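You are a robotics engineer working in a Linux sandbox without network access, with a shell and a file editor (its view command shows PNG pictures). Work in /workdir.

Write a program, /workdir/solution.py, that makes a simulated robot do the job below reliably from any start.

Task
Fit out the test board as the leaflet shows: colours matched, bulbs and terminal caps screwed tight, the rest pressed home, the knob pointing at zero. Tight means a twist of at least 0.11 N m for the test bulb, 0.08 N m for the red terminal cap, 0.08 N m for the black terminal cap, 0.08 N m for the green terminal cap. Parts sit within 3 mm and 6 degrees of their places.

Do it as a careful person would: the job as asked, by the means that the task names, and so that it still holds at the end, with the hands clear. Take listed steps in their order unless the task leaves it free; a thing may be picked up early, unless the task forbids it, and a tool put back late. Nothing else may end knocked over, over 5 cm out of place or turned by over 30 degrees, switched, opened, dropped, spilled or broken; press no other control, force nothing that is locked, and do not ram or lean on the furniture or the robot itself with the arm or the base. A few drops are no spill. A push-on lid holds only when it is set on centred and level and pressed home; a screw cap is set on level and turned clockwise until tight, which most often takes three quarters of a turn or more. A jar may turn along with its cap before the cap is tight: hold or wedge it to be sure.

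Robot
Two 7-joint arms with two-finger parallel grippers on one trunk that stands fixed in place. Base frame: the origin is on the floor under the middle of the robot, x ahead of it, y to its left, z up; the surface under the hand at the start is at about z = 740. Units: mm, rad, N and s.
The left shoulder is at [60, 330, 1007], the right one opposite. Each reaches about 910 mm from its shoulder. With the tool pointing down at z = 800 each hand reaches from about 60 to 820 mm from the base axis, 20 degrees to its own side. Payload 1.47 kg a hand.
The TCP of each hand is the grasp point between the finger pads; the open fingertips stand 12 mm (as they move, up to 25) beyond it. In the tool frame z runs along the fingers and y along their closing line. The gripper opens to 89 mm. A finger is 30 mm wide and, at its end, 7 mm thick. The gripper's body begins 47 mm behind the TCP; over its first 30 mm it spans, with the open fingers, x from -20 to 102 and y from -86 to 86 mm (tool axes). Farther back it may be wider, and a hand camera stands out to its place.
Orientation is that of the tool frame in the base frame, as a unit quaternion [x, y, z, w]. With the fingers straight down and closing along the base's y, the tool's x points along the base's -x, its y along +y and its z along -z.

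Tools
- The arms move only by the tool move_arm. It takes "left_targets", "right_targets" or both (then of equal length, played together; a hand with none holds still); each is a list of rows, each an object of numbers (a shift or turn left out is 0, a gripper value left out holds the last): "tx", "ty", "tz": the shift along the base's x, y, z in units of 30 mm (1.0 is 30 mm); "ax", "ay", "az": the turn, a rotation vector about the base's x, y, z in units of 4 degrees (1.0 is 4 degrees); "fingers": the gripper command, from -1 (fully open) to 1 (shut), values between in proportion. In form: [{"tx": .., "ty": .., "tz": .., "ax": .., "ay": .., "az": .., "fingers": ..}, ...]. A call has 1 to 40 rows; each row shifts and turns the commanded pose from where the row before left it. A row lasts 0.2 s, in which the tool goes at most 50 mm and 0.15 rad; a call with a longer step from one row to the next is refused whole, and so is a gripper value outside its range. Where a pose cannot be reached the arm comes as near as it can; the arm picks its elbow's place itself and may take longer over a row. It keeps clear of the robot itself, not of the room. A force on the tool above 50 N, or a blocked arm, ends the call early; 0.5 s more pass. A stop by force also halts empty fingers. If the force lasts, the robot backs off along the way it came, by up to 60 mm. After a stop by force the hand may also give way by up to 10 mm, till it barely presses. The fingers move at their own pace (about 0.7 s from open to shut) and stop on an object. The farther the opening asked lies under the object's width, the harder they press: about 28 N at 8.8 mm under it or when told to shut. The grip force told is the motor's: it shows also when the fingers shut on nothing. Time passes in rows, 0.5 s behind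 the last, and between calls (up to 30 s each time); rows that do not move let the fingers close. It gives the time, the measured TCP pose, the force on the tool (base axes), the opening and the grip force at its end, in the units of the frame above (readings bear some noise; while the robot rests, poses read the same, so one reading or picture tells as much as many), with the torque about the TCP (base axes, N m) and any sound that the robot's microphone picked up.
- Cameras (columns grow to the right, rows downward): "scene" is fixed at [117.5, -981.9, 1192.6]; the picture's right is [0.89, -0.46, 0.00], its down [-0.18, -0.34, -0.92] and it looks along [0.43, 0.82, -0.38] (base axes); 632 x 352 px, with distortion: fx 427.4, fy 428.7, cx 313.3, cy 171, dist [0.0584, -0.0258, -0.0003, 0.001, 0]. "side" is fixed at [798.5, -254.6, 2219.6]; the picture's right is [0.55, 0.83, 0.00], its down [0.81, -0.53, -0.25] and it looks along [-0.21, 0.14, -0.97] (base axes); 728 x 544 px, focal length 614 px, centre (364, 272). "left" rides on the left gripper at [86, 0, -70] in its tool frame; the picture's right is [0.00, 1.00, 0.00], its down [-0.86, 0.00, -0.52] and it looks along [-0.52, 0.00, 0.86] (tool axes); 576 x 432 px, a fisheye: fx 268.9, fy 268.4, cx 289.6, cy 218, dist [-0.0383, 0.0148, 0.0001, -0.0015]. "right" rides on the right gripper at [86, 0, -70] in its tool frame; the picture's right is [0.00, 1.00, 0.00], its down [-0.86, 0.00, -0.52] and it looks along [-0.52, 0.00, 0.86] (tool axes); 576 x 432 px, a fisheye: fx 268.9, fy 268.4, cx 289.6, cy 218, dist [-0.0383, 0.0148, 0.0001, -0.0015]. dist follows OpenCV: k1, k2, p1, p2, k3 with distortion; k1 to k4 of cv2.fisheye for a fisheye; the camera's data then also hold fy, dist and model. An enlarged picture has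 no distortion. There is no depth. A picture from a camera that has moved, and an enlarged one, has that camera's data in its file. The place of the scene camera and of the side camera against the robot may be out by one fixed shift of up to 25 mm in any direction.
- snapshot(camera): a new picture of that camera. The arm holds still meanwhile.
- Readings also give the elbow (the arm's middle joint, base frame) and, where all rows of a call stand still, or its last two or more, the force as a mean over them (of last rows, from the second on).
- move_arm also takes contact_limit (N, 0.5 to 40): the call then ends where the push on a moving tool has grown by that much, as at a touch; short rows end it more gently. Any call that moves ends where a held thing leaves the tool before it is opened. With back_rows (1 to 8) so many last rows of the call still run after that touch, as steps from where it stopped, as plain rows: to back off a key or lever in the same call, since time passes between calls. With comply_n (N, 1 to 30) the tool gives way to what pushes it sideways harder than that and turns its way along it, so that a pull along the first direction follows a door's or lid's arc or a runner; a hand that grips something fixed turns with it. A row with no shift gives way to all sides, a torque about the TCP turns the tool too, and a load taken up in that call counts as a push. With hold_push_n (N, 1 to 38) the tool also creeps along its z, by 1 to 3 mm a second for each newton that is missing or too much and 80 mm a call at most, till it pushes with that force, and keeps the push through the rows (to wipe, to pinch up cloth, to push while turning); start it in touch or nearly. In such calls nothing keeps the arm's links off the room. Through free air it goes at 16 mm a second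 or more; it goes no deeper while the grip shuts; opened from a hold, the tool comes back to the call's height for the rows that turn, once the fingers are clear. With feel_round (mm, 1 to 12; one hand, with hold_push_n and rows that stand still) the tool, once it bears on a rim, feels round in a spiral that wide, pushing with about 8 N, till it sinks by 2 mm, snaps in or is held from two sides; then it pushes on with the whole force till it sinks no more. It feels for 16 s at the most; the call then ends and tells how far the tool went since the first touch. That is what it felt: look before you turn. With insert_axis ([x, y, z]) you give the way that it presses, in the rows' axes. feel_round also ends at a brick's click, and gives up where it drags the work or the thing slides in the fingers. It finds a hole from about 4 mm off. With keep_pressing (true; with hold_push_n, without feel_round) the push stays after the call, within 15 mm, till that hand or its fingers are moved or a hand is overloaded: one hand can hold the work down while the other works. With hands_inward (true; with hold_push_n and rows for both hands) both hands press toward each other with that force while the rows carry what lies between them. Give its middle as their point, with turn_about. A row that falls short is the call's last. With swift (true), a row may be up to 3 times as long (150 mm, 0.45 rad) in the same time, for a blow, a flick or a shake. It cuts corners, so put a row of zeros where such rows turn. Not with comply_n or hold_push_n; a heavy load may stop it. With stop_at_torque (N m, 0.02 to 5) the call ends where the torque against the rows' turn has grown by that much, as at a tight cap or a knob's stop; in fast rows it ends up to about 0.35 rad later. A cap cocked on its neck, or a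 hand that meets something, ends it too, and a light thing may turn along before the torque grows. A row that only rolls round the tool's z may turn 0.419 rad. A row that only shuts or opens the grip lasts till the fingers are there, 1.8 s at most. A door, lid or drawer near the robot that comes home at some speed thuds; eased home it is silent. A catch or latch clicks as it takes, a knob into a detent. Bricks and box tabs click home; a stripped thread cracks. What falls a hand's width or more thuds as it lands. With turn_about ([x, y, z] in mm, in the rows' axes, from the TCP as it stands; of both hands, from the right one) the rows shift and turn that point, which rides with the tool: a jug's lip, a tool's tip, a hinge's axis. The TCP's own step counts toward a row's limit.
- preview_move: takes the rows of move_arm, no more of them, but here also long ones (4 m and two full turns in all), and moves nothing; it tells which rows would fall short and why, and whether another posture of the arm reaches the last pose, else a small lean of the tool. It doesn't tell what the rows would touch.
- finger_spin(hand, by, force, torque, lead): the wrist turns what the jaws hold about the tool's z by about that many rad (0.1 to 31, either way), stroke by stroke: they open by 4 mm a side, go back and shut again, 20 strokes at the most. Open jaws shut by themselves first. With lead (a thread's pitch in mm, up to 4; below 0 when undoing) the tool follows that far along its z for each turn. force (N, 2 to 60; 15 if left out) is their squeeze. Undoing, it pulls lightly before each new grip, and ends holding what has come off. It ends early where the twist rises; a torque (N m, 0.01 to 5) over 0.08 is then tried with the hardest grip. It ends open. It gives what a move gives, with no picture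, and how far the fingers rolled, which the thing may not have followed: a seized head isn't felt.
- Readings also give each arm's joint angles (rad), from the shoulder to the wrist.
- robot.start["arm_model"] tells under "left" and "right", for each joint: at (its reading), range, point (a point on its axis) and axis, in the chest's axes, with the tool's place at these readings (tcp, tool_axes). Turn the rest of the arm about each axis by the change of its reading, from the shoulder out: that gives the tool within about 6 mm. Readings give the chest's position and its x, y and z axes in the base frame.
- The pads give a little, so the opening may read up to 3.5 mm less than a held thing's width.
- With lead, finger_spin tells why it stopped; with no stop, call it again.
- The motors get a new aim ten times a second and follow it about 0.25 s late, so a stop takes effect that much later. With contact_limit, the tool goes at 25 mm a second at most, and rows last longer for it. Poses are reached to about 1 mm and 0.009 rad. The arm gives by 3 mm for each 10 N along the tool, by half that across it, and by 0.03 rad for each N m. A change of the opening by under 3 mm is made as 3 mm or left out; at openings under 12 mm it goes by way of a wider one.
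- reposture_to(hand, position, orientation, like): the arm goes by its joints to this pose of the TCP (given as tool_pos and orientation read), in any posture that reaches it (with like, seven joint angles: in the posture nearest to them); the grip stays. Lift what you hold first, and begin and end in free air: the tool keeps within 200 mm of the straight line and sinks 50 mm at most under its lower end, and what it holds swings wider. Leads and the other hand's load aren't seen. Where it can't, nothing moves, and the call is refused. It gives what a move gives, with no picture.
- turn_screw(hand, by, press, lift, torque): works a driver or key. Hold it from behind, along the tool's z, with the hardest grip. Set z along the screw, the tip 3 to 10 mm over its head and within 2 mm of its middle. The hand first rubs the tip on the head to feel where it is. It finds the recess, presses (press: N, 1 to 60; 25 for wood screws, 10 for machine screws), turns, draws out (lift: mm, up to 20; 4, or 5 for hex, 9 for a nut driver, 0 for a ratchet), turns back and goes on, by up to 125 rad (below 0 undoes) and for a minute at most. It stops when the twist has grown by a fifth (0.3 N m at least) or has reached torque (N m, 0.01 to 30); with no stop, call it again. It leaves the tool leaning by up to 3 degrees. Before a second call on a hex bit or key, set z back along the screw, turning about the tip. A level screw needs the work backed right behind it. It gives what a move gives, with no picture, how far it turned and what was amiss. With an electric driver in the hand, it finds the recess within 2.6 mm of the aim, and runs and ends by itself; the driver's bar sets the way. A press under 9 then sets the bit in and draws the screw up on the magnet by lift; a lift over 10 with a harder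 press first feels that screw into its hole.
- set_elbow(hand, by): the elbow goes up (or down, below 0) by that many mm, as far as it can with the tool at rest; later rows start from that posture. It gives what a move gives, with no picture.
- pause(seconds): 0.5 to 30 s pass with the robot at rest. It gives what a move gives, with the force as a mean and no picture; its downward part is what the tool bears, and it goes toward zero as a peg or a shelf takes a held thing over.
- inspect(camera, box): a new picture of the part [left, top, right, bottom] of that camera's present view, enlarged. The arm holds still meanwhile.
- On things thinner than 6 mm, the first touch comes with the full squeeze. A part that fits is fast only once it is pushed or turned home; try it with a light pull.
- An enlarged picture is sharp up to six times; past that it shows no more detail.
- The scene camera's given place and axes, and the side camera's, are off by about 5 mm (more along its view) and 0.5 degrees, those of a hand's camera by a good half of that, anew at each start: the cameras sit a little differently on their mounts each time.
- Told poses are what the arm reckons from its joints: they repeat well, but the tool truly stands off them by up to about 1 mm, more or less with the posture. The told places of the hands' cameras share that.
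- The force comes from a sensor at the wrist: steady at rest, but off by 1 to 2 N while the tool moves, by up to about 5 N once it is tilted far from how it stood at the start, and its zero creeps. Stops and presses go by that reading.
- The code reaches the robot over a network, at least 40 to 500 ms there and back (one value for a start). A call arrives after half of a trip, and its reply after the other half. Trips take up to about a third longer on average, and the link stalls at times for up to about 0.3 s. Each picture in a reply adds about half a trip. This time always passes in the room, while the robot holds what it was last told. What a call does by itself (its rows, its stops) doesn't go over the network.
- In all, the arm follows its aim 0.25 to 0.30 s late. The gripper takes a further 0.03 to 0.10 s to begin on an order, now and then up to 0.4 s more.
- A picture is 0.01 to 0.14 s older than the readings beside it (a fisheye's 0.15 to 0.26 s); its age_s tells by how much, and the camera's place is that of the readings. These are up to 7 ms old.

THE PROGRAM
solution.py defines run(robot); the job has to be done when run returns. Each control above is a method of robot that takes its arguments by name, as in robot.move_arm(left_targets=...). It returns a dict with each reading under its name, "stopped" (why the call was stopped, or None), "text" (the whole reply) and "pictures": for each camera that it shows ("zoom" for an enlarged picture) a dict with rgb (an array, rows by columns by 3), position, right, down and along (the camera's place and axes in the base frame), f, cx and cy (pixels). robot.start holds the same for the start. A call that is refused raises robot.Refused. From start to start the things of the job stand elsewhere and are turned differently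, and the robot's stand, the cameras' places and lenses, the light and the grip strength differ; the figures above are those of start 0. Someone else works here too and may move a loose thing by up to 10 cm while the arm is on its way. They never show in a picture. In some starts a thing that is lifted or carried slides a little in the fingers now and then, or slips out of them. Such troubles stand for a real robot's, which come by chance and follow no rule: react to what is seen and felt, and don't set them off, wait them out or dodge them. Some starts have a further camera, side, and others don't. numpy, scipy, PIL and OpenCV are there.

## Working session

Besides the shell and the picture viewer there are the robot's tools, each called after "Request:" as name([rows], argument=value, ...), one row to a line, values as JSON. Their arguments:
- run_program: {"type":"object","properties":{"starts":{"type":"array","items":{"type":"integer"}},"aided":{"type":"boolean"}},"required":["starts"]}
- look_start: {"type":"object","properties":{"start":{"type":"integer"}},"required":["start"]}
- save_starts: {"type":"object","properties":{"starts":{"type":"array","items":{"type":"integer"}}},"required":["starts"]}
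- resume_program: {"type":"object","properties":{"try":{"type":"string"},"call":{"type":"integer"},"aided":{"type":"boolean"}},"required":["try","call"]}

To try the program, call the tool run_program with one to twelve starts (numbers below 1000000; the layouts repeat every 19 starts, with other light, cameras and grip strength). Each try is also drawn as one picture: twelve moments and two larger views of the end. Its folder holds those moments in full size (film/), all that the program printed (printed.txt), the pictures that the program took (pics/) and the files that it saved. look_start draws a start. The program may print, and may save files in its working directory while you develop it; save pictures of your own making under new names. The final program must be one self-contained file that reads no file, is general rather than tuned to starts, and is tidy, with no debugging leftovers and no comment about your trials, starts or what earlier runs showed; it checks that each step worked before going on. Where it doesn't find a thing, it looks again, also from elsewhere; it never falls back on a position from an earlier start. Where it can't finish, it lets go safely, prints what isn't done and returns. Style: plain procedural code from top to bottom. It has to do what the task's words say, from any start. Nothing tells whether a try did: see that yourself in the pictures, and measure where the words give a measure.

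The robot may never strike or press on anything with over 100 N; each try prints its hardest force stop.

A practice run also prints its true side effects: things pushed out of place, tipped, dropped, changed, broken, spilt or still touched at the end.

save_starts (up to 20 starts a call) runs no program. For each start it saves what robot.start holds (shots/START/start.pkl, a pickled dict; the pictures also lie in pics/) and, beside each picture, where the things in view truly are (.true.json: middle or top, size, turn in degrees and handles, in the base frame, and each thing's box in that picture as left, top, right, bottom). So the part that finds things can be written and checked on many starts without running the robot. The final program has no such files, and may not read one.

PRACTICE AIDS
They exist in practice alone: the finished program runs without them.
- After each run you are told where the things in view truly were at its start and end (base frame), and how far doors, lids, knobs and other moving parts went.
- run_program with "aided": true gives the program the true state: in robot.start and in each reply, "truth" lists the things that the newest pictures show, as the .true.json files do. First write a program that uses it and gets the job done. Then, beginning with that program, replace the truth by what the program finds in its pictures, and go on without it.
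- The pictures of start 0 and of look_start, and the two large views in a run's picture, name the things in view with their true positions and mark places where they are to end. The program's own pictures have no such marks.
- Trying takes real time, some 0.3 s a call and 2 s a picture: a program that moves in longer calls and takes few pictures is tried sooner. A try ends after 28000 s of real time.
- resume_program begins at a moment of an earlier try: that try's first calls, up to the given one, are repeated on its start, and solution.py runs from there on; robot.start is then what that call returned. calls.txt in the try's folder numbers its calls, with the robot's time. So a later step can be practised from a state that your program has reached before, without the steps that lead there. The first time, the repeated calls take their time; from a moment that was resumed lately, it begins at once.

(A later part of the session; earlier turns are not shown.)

```bash
cd /workdir && ls && wc -l dev/src/*.py && cat dev/src/a_base.py dev/src/b_shapes.py
```

```text
dev
pics
runs
shots
solution.py
start0
views.pkl
  158 dev/src/a_base.py
  149 dev/src/b_shapes.py
  230 dev/src/c_motion.py
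   93 dev/src/d_views.py
  233 dev/src/e_scene.py
  113 dev/src/f_fit.py
  155 dev/src/g_find.py
 1131 total
"""Fits out the test board: fuses, bulbs, capacitors, links, knob, lenses, terminal caps.

The hand cameras survey the table and are trued up on the holes of the board. A part that stands
upright is taken from above. A part that lies is picked up by one hand and passed to the other,
which takes it along its axis. What is out of reach for that is first laid down somewhere better.
Lengths are in mm, poses are 4 x 4 matrices in the base frame.
"""
import re
from functools import lru_cache
from itertools import product
from types import SimpleNamespace

import cv2
import numpy as np
from scipy.optimize import least_squares
from scipy.spatial import ConvexHull
from scipy.spatial.distance import cdist
from scipy.spatial.transform import Rotation

HANDS = ("left", "right")
OTHER = {"left": "right", "right": "left"}
SIDE = {"left": 1, "right": -1}
X, Y, Z = np.eye(3)
OPEN = 89.0

world = SimpleNamespace()  # the robot, its last readings and all that is known of the table


class Setback(Exception):
    """A step did not work out; its part has to be looked for and tried again."""


# ---------------------------------------------------------------- poses

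def unit(v):
    v = np.asarray(v, float)
    return v / np.maximum(np.linalg.norm(v, axis=-1, keepdims=True), 1e-9)


def heading(degrees):
    return np.array([np.cos(np.radians(degrees)), np.sin(np.radians(degrees)), 0.0])


def pose(rotation=np.eye(3), position=(0, 0, 0)):
    result = np.eye(4)
    result[:3, :3], result[:3, 3] = rotation, position
    return result


def shift(vector):
    return pose(position=vector)


def turn(axis, degrees):
    return pose(Rotation.from_rotvec(np.radians(degrees) * np.asarray(axis, float)).as_matrix())


def frame(x, z, position=(0, 0, 0)):
    """The pose with this z axis whose x axis is nearest to the given one."""
    z = unit(z)
    y = unit(np.cross(z, x))
    return pose(np.column_stack([np.cross(y, z), y, z]), position)


def inverse(a):
    return pose(a[:3, :3].T, -a[:3, :3].T @ a[:3, 3])


def apply(a, points):
    return np.asarray(points, float) @ a[:3, :3].T + a[:3, 3]


def twist(a, b):
    """The rotation vector that turns pose a into pose b."""
    return Rotation.from_matrix(b[:3, :3] @ a[:3, :3].T).as_rotvec()


def apart(a, b):
    """Distance in mm and angle in degrees between two poses."""
    return np.linalg.norm(a[:3, 3] - b[:3, 3]), np.degrees(np.linalg.norm(twist(a, b)))


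# ---------------------------------------------------------------- the arms

SHOULDER = {"left": np.array([60.0, 330, 1007]), "right": np.array([60.0, -330, 1007])}
UPPER_ARM = np.array([52.5, 0, 293])
FOREARM = np.array([-77.5, 0, 342.5])
WRIST = np.array([-76.0, 0, 247])
JOINT_RANGE = np.array([[-2.95, 2.95], [-1.92, 1.95], [-2.95, 2.95], [0.2, 3.05],
                        [-2.95, 2.95], [-1.55, 3.0], [-2.95, 2.95]])
FLANGE_TO_TOOL = np.diag([-1.0, -1, 1])


def rotations(axis, angles):
    angles = np.asarray(angles, float)
    result = np.zeros(angles.shape + (3, 3))
    i, j = (axis + 1) % 3, (axis + 2) % 3
    result[..., axis, axis] = 1
    result[..., i, i] = result[..., j, j] = np.cos(angles)
    result[..., j, i], result[..., i, j] = np.sin(angles), -np.sin(angles)
    return result


def elbow_and_wrist(hand, q):
    sign = -SIDE[hand]
    upper = rotations(2, sign * q[..., 0]) @ rotations(1, q[..., 1]) @ rotations(2, sign * q[..., 2])
    elbow = SHOULDER[hand] + upper @ UPPER_ARM
    return elbow, elbow + upper @ rotations(1, q[..., 3]) @ FOREARM


def wrap(angle):
    return (angle + np.pi) % (2 * np.pi) - np.pi


def postures(hand, goal):
    """All joint angles that reach a tool pose, sampled along the last joint."""
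    sign = -SIDE[hand]
    q7 = np.arange(-2.8, 2.8, 0.025)
    link6 = goal[:3, :3] @ FLANGE_TO_TOOL @ rotations(2, -sign * q7)
    reach = goal[:3, 3] - link6 @ WRIST - SHOULDER[hand]
    upper, fore = np.linalg.norm(UPPER_ARM), np.linalg.norm(FOREARM)
    cosine = ((reach ** 2).sum(1) - upper ** 2 - fore ** 2) / (2 * upper * fore)
    q4 = np.arccos(np.clip(cosine, -1, 1)) + np.arctan2(*UPPER_ARM[::2]) - np.arctan2(*FOREARM[::2])
    in4 = rotations(1, -q4) @ UPPER_ARM + FOREARM
    in6 = np.einsum("nji,nj->ni", link6, reach)
    sine = -in6[:, 1] / in4[:, 0]
    possible = (np.abs(cosine) < 0.98) & (np.abs(sine) < 1)
    q7, q4, in4, in6, sine, link6 = (a[possible] for a in (q7, q4, in4, in6, sine, link6))
    found = []
    for q5 in (np.arcsin(sine), wrap(np.pi - np.arcsin(sine))):
        q6 = wrap(np.arctan2(in4[:, 0] * np.cos(q5), in4[:, 2]) - np.arctan2(in6[:, 0], in6[:, 2]))
        link3 = link6 @ rotations(1, -q6) @ rotations(2, -q5) @ rotations(1, -q4)
        for way in (1, -1):
            q1 = np.arctan2(way * link3[:, 1, 2], way * link3[:, 0, 2])
            q2 = way * np.arccos(np.clip(link3[:, 2, 2], -1, 1))
            q3 = np.arctan2(way * link3[:, 2, 1], -way * link3[:, 2, 0])
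            found.append(np.column_stack([sign * q1, q2, sign * q3, q4, sign * q5, q6, q7]))
    q = np.vstack(found)
    return q[((q > JOINT_RANGE[:, 0]) & (q < JOINT_RANGE[:, 1])).all(1)]


def strain(q):
    """How awkward a posture is: twisted links, a wound-up or straight wrist, a stretched arm."""
    return (0.6 * q[..., 2] ** 2 + 0.3 * q[..., 4] ** 2 + 4 * np.maximum(np.abs(q[..., 6]) - 2.3, 0) ** 2
            + 3 * np.maximum(0.9 - q[..., 3], 0) ** 2)


def posture(hand, goal, near=None):
    """The easiest joint angles, with the elbow up, that reach a tool pose; None if there are none."""
    if np.linalg.norm(apply(goal, -WRIST[2] * Z) - SHOULDER[hand]) > 725:
        return None
    q = postures(hand, goal)
    if near is not None:
        q = q[np.abs(q[:, 6] - near[6]) < 1.5]
    if not len(q):
        return None
    cost = strain(q) - elbow_and_wrist(hand, q)[0][:, 2] / 150
    return q[cost.argmin()] if strain(q[cost.argmin()]) < 2.2 else None


# ---------------------------------------------------------------- shapes, made of convex solids

def solid(points, colour=None):
    """The convex hull of the points, with its planes and its edges and the two faces at each."""
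    points = np.asarray(points, float)
    hull = ConvexHull(points)
    ends, faces = [], []
    for face, (corners, neighbours) in enumerate(zip(hull.simplices, hull.neighbors)):
        for k, neighbour in enumerate(neighbours):
            normals = hull.equations[[face, neighbour], :3]
            if face < neighbour and normals[0] @ normals[1] < 0.9999:
                ends.append(points[np.delete(corners, k)])
                faces.append(normals)
    return SimpleNamespace(points=points[hull.vertices], planes=np.unique(hull.equations.round(4), axis=0),
                           triangles=points[hull.simplices], ends=np.array(ends), faces=np.array(faces),
                           colour=colour)


def box(x, y, z):
    return np.array(list(product(x, y, z)), float)


def lathe(profile, y=0.0, sides=24):
    """Points of a round body about an axis along z; the profile lists radius and height."""
    return np.array([r * heading(360 * k / sides) + [0, y, z] for r, z in profile for k in range(sides)])


def surface(solids, spacing):
    """Points all over the solids, about that far apart."""
    points = []
    for a, b, c in np.vstack([s.triangles for s in solids]):
        count = int(max(np.linalg.norm(b - a), np.linalg.norm(c - a), np.linalg.norm(c - b)) / spacing) + 2
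        i, j = np.triu_indices(count)
        points.append(a + np.outer(i, b - c) / (count - 1) + np.outer(j, c - a) / (count - 1))
    points = np.vstack(points)
    return points[np.unique((points / spacing).round(), axis=0, return_index=True)[1]]


def tip(width):
    """How far the fingertips stand beyond the TCP at this opening."""
    return np.sqrt(55 ** 2 - (width / 2 - 9) ** 2) - 29.9


@lru_cache(None)
def finger_solids(width):
    inner, end = width / 2, tip(width)
    knuckle, level = 50 + 0.41 * width, -32 - 0.41 * width
    link = [(inner + 2, end - 40), (inner + 18, end - 42), (knuckle, level), (knuckle, level - 18), (15, -70)]
    finger = [box((-15, 15), (inner, inner + 7.5), (end - 40, end)),
              box((-8, 8), (inner + 7, inner + 13), (end - 42, end - 10)),
              np.array([(x, y, z) for x in (-13, 13) for y, z in link])]
    return [solid(points * [1, side, 1]) for points in finger for side in (1, -1)]


PALM = [solid(np.vstack([box((-21, 30), (-53, 53), (-47, -75)), lathe([(42, -120), (42, -160)], sides=8)])),
        solid(box((-57, -28), (-14, 14), (-78, -122))),
        solid(np.vstack([box((70, 112), (-17, 17), (-64, -100)), box((30, 40), (-17, 17), (-110, -150))]))]


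@lru_cache(None)
def hand_points(width):
    """The hand's surface in the tool frame: dense at the fingers, sparser behind them."""
    fingers = finger_solids(width)
    return np.vstack([surface(fingers[:4], 3.0), surface(fingers[4:] + PALM, 8.0)])


def edge_samples(solids):
    """Points about a millimetre apart on all edges, with direction, the faces beside them and their solid."""
    rows = []
    for number, body in enumerate(solids):
        for (a, b), faces in zip(body.ends, body.faces):
            length = np.linalg.norm(b - a)
            count = max(round(length), 1)
            rows += [np.r_[a + (b - a) * (k + 0.5) / count, unit(b - a), faces.ravel(), length / count, number]
                     for k in range(count)]
    rows = np.array(rows)
    return SimpleNamespace(points=rows[:, :3], along=rows[:, 3:6], faces=rows[:, 6:12].reshape(-1, 2, 3),
                           length=rows[:, 12], solid=rows[:, 13].astype(int))


# ---------------------------------------------------------------- the parts and the board
# A part's z runs up its axis from the face that meets its seat; its pins lie along its y.

def make_kind(name, family, solids, lying=90):
    corners = np.vstack([s.points for s in solids])
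    low, high = corners.min(0), corners.max(0)
    return SimpleNamespace(name=name, family=family, solids=solids, colour=solids[0].colour, corners=corners,
                           points=surface(solids, 1.8), edges=edge_samples(solids), lying=lying,
                           bottom=low[2], top=high[2], middle=(low + high) / 2,
                           radius=np.linalg.norm(corners - (low + high) / 2, axis=1).max())


def pins(radius, length, spacing, colour):
    return [solid(lathe([(radius, -length), (radius, 1)], y, 10), colour) for y in (-spacing, spacing)]


def slab(x, y, z, rounding):
    """A box about the z axis with its edges cut off."""
    return np.vstack([box((-x + a, x - a), (-y + b, y - b), (z[0] + c, z[1] - c))
                      for a, b, c in rounding * (1 - np.eye(3))])


def dome(radius, centre, first):
    return [(radius * np.cos(a), centre + radius * np.sin(a)) for a in np.radians(np.arange(first, 90, 14))]


FUSE = make_kind("fuse", "fuse", [solid(slab(12, 27, (0, 9), 0.7), "white"), solid(slab(7, 21, (8, 24), 1.0), "white")]
                 + [solid(box((-0.75, 0.75), (y - 4, y + 4), (-12, 1)), "brass") for y in (-15, 15)], 108)
BULB = make_kind("bulb", "bulb", [solid(lathe(dome(22.5, 52.5, -42) + [(13, 28)]), "white"),
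                                  solid(lathe([(13, 20), (14.5, 31)]), "white"),
                                  solid(lathe([(4, 0), (13, 4.5), (13, 21)]), "metal")], 79)
LINK = make_kind("link", "link", [solid(slab(6, 14.5, (0, 22), 1.0), "black")] + pins(1.85, 12, 9.5, "metal"))
CAPACITORS = [make_kind(colour + " capacitor", "capacitor",
                        [solid(lathe([(width / 2, 0), (width / 2, height)]), colour)] + pins(1.5, 9, 6, "brass"))
              for colour, width, height in (("black", 25, 46), ("yellow", 27, 50), ("blue", 30, 52), ("red", 32, 56))]
KNOB = make_kind("knob", "knob", [solid(lathe([(16, 0), (16, 17.5), (14.5, 19)]), "black")])
LENSES = [make_kind(colour + " lens", "lens", [solid(lathe([(8.5, 0)] + dome(8.5, 7.5, 0)), colour)])
          for colour in ("orange", "green")]
CAPS = [make_kind(colour + " terminal cap", "cap", [solid(lathe([(9.4, 0), (9.4, 17), (8.6, 18)]), colour)])
        for colour in ("red", "black", "green")]
KINDS = [FUSE, BULB, *CAPACITORS, LINK, KNOB, *LENSES, *CAPS]

# The board's frame lies in the middle of its face, x away from the robot.
BOARD_HEIGHT = 32.0
COLUMNS = (148, 92, 36, -20)
LINK_HOLES = {"OUT": -77.5, "IN": -58.5}

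# The leaflet's steps in their order: the kind of part and its pose on the board.
STEPS = ([(FUSE, shift([72, y, 18]) @ turn(Z, 90)) for y in (-90, -145)]
         + [(BULB, shift([74, y, 6.5])) for y in (140, 60)]
         + [(kind, shift([6, y, 14.1])) for kind, y in zip(CAPACITORS, COLUMNS)]
         + [(LINK, shift([LINK_HOLES[way], y, 16.4]) @ turn(Z, 90)) for way, y in zip(("OUT", "IN", "IN", "OUT"), COLUMNS)]
         + [(KNOB, shift([-8, -94, 4.5]))]
         + [(kind, shift([x, -156, 3])) for kind, x in zip(LENSES, (12, -26))]
         + [(kind, shift([-74, y, 10])) for kind, y in zip(CAPS, (-72, -116, -160))])

HOLES = np.array([(x, y, 16.45) for x in (-49, -68, -87) for y in COLUMNS]
                 + [(6, y + side, 14.15) for side in (-6, 6) for y in COLUMNS])

BOARD_BODIES = ([box((-114, 114), (-184, 184), (-BOARD_HEIGHT, 0)), box((50, 98), (-44, 4), (0, 12))]
                + [box((-11, 11), (183 * side, 207 * side), (-BOARD_HEIGHT, -26)) for side in (-1, 1)]
                + [box((-96, -40), (y - 9, y + 9), (0, 16)) for y in COLUMNS]
                + [box((42, 102), (y - 15, y + 15), (0, 18)) for y in (-90, -145)]
                + [lathe([(radius, 0), (radius, height)], y) + x * X for x, y, radius, height in
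                   [(6, y, 17, 14) for y in COLUMNS] + [(74, y, 22, 27.5) for y in (140, 60)]
                   + [(-8, -94, 4, 15), (12, -156, 6, 11.5), (-26, -156, 6, 11.5)]
                   + [(-74, y, r, h) for y in (-72, -116, -160) for r, h in ((11, 10), (3, 21.5))]])
```

```bash
cd /workdir && cat dev/src/c_motion.py dev/src/d_views.py
```

```text
# ---------------------------------------------------------------- keeping clear of things

CELL = 2.0
MAP_CORNER = np.array([0.0, -900])
MAP_SHAPE = (620, 900)
ROOMY = 12  # clearance for travelling
ARM_RADIUS = 70


def cells(points):
    index = ((np.asarray(points)[..., :2] - MAP_CORNER) / CELL).round().astype(int)
    return np.clip(index[..., 0], 0, MAP_SHAPE[0] - 1), np.clip(index[..., 1], 0, MAP_SHAPE[1] - 1)


def redraw(without=None):
    """Renews the map of heights from the fixtures and from all parts that are not in a hand."""
    heights = world.fixtures.copy()
    for part in world.parts:
        if part.pose is not None and part is not without:
            points = apply(part.pose, part.kind.points)
            np.maximum.at(heights, cells(points), points[:, 2])
    world.heights = {0: heights}


def heights(margin):
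    """The map of heights with every thing grown by a margin; fingers may graze the bare table."""
    if margin not in world.heights:
        size = 2 * int(margin / CELL) + 1
        kernel = cv2.getStructuringElement(cv2.MORPH_ELLIPSE if margin <= ROOMY else cv2.MORPH_RECT, (size, size))
        grown = cv2.dilate(world.heights[0], kernel)
        world.heights[margin] = grown + margin * ((grown > world.table + 0.5) | (margin >= ROOMY))
    return world.heights[margin]


def free(points, margin):
    return (points[:, 2] > heights(margin)[cells(points)]).all()


def outline(hand, width=None):
    """Points of a hand and of what it holds, in the tool frame."""
    points = hand_points(round(max(opening(hand), 0) if width is None else width))
    part = world.held[hand]
    return points if part is None else np.vstack([points, apply(part.grip[hand], part.kind.points[::4])])


def arm_points(hand, place, q):
    """Points along the middle of an arm, from its foot to its flange."""
    joints = [SHOULDER[hand] - 260 * Z, SHOULDER[hand], *elbow_and_wrist(hand, q), apply(place, -190 * Z)]
    return np.vstack([np.linspace(a, b, 6) for a, b in zip(joints, joints[1:])])


def fits(hand, place, q, points, margin):
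    """Whether hand and arm keep off the table's things and off the arm's own foot."""
    arm, hand_in_base = arm_points(hand, place, q), apply(place, points)
    return (free(hand_in_base, margin) and free(arm[12:], ARM_RADIUS)
            and cdist(hand_in_base[::12], arm[:12]).min() > ARM_RADIUS + 25)


def gap_between_arms(first, second):
    """Each of the two is given as the points of its hand and the points along its arm."""
    return min(cdist(first[0], second[0]).min(), cdist(first[0], second[1]).min() - ARM_RADIUS,
               cdist(first[1], second[0]).min() - ARM_RADIUS, cdist(first[1], second[1]).min() - 2 * ARM_RADIUS)


def limb(hand, place, q, points):
    return apply(place, points[::12]), arm_points(hand, place, q)


# ---------------------------------------------------------------- moving

def call(name, **arguments):
    reply = getattr(world.robot, name)(**arguments)
    if "left_tool_pos" in reply:
        world.readings = reply
    for line in re.findall(r"heard:(.*)", reply["text"]):
        world.sounds += re.findall(r"[a-z]+", line)
    record(name, arguments, reply)  #DBG
    return reply


def tool(hand):
    return pose(Rotation.from_quat(world.readings[hand + "_orientation"]).as_matrix(),
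                world.readings[hand + "_tool_pos"])


def joints(hand):
    return np.array(world.readings[hand + "_joint angles"])


def opening(hand):
    return world.readings[hand + "_width"]


def finger_command(width):
    return float(np.clip(1 - 2 * width / OPEN, -1, 1))


def set_fingers(hand, width):
    call("move_arm", **{hand + "_targets": [{"fingers": finger_command(width)}]})
    return opening(hand)


def between(start, goal, step, roll=0.0):
    """Poses on the straight way to a goal, a row's length apart; the wrist rolls by roll on the way."""
    swing = twist(start @ turn(Z, roll), goal)
    degrees = np.linalg.norm(np.degrees(swing) + roll * start[:3, 2])
    count = int(np.ceil(max(apart(start, goal)[0] / step, degrees / 7, 0.01)))
    while True:
        way = [pose(Rotation.from_rotvec(t * swing).as_matrix() @ (start @ turn(Z, t * roll))[:3, :3],
                    (1 - t) * start[:3, 3] + t * goal[:3, 3]) for t in np.linspace(0, 1, count + 1)]
        if max(apart(a, b)[1] for a, b in zip(way, way[1:])) < 8.3:
            return way[1:]
        count += 1


def follow(hand, way, width=None, **options):
    """Moves through the poses and lets the arm settle. Returns why it was stopped, or None."""
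    rows = [dict(zip(("tx", "ty", "tz", "ax", "ay", "az"),
                     np.r_[(b[:3, 3] - a[:3, 3]) / 30, np.degrees(twist(a, b)) / 4].tolist()))
            for a, b in zip([tool(hand)] + way, way)] + [{}, {}]
    if width is not None:
        rows[0]["fingers"] = finger_command(width)
    for first in range(0, len(rows), 40):
        stopped = call("move_arm", **{hand + "_targets": rows[first:first + 40]}, **options)["stopped"]
        if stopped:
            return stopped
    return None


def straight(hand, goal, step=30.0, **options):
    return follow(hand, between(tool(hand), goal, step), **options)


def raised(hand, place, level):
    """A pose lifted to a level, and drawn toward the shoulder if the arm needs that."""
    inward = unit((SHOULDER[hand] - place[:3, 3]) * [1, 1, 0])
    for back in (0, 30, 70, 120):
        lifted = shift(max(level - place[2, 3], 0) * Z + back * inward) @ place
        if posture(hand, lifted) is not None:
            return lifted
    return place


def thread(hand, stops, width):
    """The way from the present pose through the stops, or None if it is not clear all along."""
    points = outline(hand)
    if width is not None:
        points = np.vstack([points, outline(hand, width)])
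    other = OTHER[hand]
    still = limb(other, tool(other), joints(other), outline(other))
    start, q, way = tool(hand), joints(hand), []
    least_gap = min(30, gap_between_arms(limb(hand, start, q, points), still) - 3)
    hemmed_in = not free(apply(start, points), ROOMY)
    for stop in stops:
        end = posture(hand, stop, q if apart(start, stop)[1] < 20 else None)
        if end is None:
            return None
        leg = between(start, stop, 42, -SIDE[hand] * np.degrees(end[6] - q[6]))
        for a, b in zip([start] + leg, leg):
            q = posture(hand, b, q)
            if q is None:
                return None
            hemmed_in = hemmed_in and b[2, 3] > a[2, 3] + 1 and not free(apply(a, points), ROOMY)
            halfway = pose(b[:3, :3], (a[:3, 3] + b[:3, 3]) / 2)
            if not all(fits(hand, place, q, points, 2 if hemmed_in else ROOMY) for place in (halfway, b)):
                return None
            if gap_between_arms(limb(hand, b, q, points), still) < least_gap:
                return None
        start, way = stop, way + leg
    return way


def route(hand, goal, width):
    """A clear way to a goal: straight, else up, across and down, else by way of the arm's own side."""
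    start = tool(hand)
    way = thread(hand, [goal], width)
    for detour, rise in product(([], [rest_pose(hand, 0)], [rest_pose(hand, 1)]), (110, 160, 210, 270)):
        if way is None:
            level = world.table + rise
            way = thread(hand, [raised(hand, start, level), *detour, raised(hand, goal, level), goal], width)
    return way


def ease_arm(hand):
    """Brings the elbow back up if it has drifted, with the tool at rest."""
    place, now = tool(hand), joints(hand)
    q = posture(hand, place, now)
    if q is not None and elbow_and_wrist(hand, q)[0][2] > elbow_and_wrist(hand, now)[0][2] + 20:
        log("ease", hand, now, q)  #DBG
        call("set_elbow", hand=hand, by=200)
        log("  ->", joints(hand), apart(place, tool(hand)))  #DBG


def travel(hand, goal, width=None):
    """Takes a hand through free air to a goal, with the other hand out of the way if need be."""
    for _ in range(3):
        way = route(hand, goal, width)
        if way is None and world.held[OTHER[hand]] is None and not resting(OTHER[hand]):
            rest(OTHER[hand])
            way = route(hand, goal, width)
        if way is None:
            raise Setback("no clear way for the " + hand + " hand")
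        stopped = follow(hand, way, width)
        if stopped:
            raise Setback("the " + hand + " hand was stopped on its way")
        ease_arm(hand)
        distance, angle = apart(tool(hand), goal)
        if distance < 3 and angle < 1.5:
            return
        log("short", hand, distance, angle, joints(hand), posture(hand, goal))  #DBG
    raise Setback("the " + hand + " hand did not get there")


def rest_pose(hand, variant=0):
    x, y = [(300, 560), (420, 330)][variant]
    return frame(unit([x - 60, SIDE[hand] * (y - 330), 0]), -Z, [x, SIDE[hand] * y, world.table + 270])


def resting(hand):
    return apart(tool(hand), rest_pose(hand))[0] < 20


def rest(hand):
    if not resting(hand):
        way = route(hand, rest_pose(hand), None)
        if way is None or follow(hand, way):
            raise Setback("the " + hand + " hand cannot withdraw")
        ease_arm(hand)


# ---------------------------------------------------------------- pictures

def camera_pose(picture):
    return frame(picture["right"], picture["along"], picture["position"])


def photo(hand, target, radius):
    """An enlarged picture from a hand's camera of what lies within a radius round a point."""
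    lens = world.robot.start["pictures"][hand]
    x, y, z = apply(inverse(tool(hand) @ world.mount[hand] @ world.mount_error[hand]), target)
    off_axis = np.arctan2(np.hypot(x, y), z)
    middle = [lens["cx"], lens["cy"]] + lens["f"] * off_axis * (1 + lens["dist"][0] * off_axis ** 2) * unit([x, y])
    half = np.clip(lens["f"] * np.arctan2(radius, np.linalg.norm([x, y, z])), 40, 150)
    middle = np.clip(middle, half, np.array(lens["rgb"].shape[1::-1]) - half)
    picture = call("inspect", camera=hand, box=[int(v) for v in np.r_[middle - half, middle + half]])["pictures"]["zoom"]
    view = SimpleNamespace(hand=hand, rgb=picture["rgb"], f=picture["f"], told=camera_pose(picture),
                           centre=np.array([picture["cx"], picture["cy"]]),
                           hands={h: (tool(h), max(round(opening(h)), 0)) for h in HANDS})
    record_view(view)  #DBG
    return view


def eye(view):
    return view.told @ world.mount_error[view.hand]


def project(view, points):
    local = apply(inverse(eye(view)), points)
    return view.f * local[..., :2] / np.maximum(local[..., 2:], 1.0) + view.centre


def onto_level(view, pixels, level):
    """Where the rays of pixels meet a level plane."""
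    camera, flat = eye(view), (np.asarray(pixels, float) - view.centre) / view.f
    rays = np.concatenate([flat, np.ones(flat.shape[:-1] + (1,))], -1) @ camera[:3, :3].T
    return camera[:3, 3] + rays * (level - camera[2, 3]) / rays[..., 2:]


def viewpoint(hand, target, direction, distance, outward, pitch):
    """The tool pose whose camera looks at a target along a direction, pitched off the tool's z."""
    place = frame(outward, direction) @ turn(Y, pitch)
    return shift(target - distance * unit(direction) - apply(place, world.mount[hand][:3, 3])) @ place


def look(target, radius, distance, direction=-Z, hands=HANDS, yaw=0):
    """Moves a camera to look at a point, as nearly along the direction as it can, and takes a picture."""
    choices = []
    for hand, tilt, side, spin, pitch in product(hands, (0, 14, 28, 42), range(0, 360, 45), (0, -50, 50), (14, 26, 2)):
        if tilt or not side:
            along = -Z * np.cos(np.radians(tilt)) + heading(side) * np.sin(np.radians(tilt))
            outward = apply(turn(Z, yaw + spin), target - SHOULDER[hand]) * [1, 1, 0]
            cost = (np.degrees(np.arccos(np.clip(along @ unit(direction), -1, 1))) + abs(spin) / 4 + abs(pitch - 14) / 4
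                    + np.linalg.norm(target - tool(hand)[:3, 3]) / 100)
            choices.append((cost, hand, along, outward, pitch))
    tried = 0
    for _, hand, along, outward, pitch in sorted(choices, key=lambda choice: choice[0]):
        place = viewpoint(hand, target, along, distance, outward, pitch)
        q = posture(hand, place)
        if q is not None and fits(hand, place, q, outline(hand, OPEN), ROOMY) and tried < 4:
            tried += 1
            try:
                travel(hand, place, OPEN)
                return photo(hand, target, radius)
            except Setback:
                log("look failed", target)  #DBG
    return None


def survey():
    """Pictures of the whole table from above, each place from two sides."""
    views = []
    for hand in HANDS:
        rest(OTHER[hand])
        for column, y in enumerate((80, 240, 400, 560)):
            for x in (320, 550, 780)[::1 if column % 2 == 0 else -1]:
                views.append(look(np.array([x, SIDE[hand] * y, world.table]), 180, 370, hands=[hand]))
    return [view for view in views if view is not None]


def begin(robot):
    """What is known before anything has been looked at: whatever stands far off may be tall."""
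    world.robot, world.readings, world.sounds = robot, robot.start, []
    world.parts, world.held = [], dict.fromkeys(HANDS)
    world.mount = {h: inverse(tool(h)) @ camera_pose(robot.start["pictures"][h]) for h in HANDS}
    world.mount_error = {h: np.eye(4) for h in HANDS}
    world.cast = dict.fromkeys(HANDS, (0.0, 0.0))
    world.table = 740.0
    x = MAP_CORNER[0] + CELL * np.arange(MAP_SHAPE[0])
    profile = np.interp(x, [560, 720, 860, 862], [100, 280, 280, 900])
    world.fixtures = np.tile(world.table + profile[:, None], (1, MAP_SHAPE[1])).astype(np.float32)
    redraw()
```

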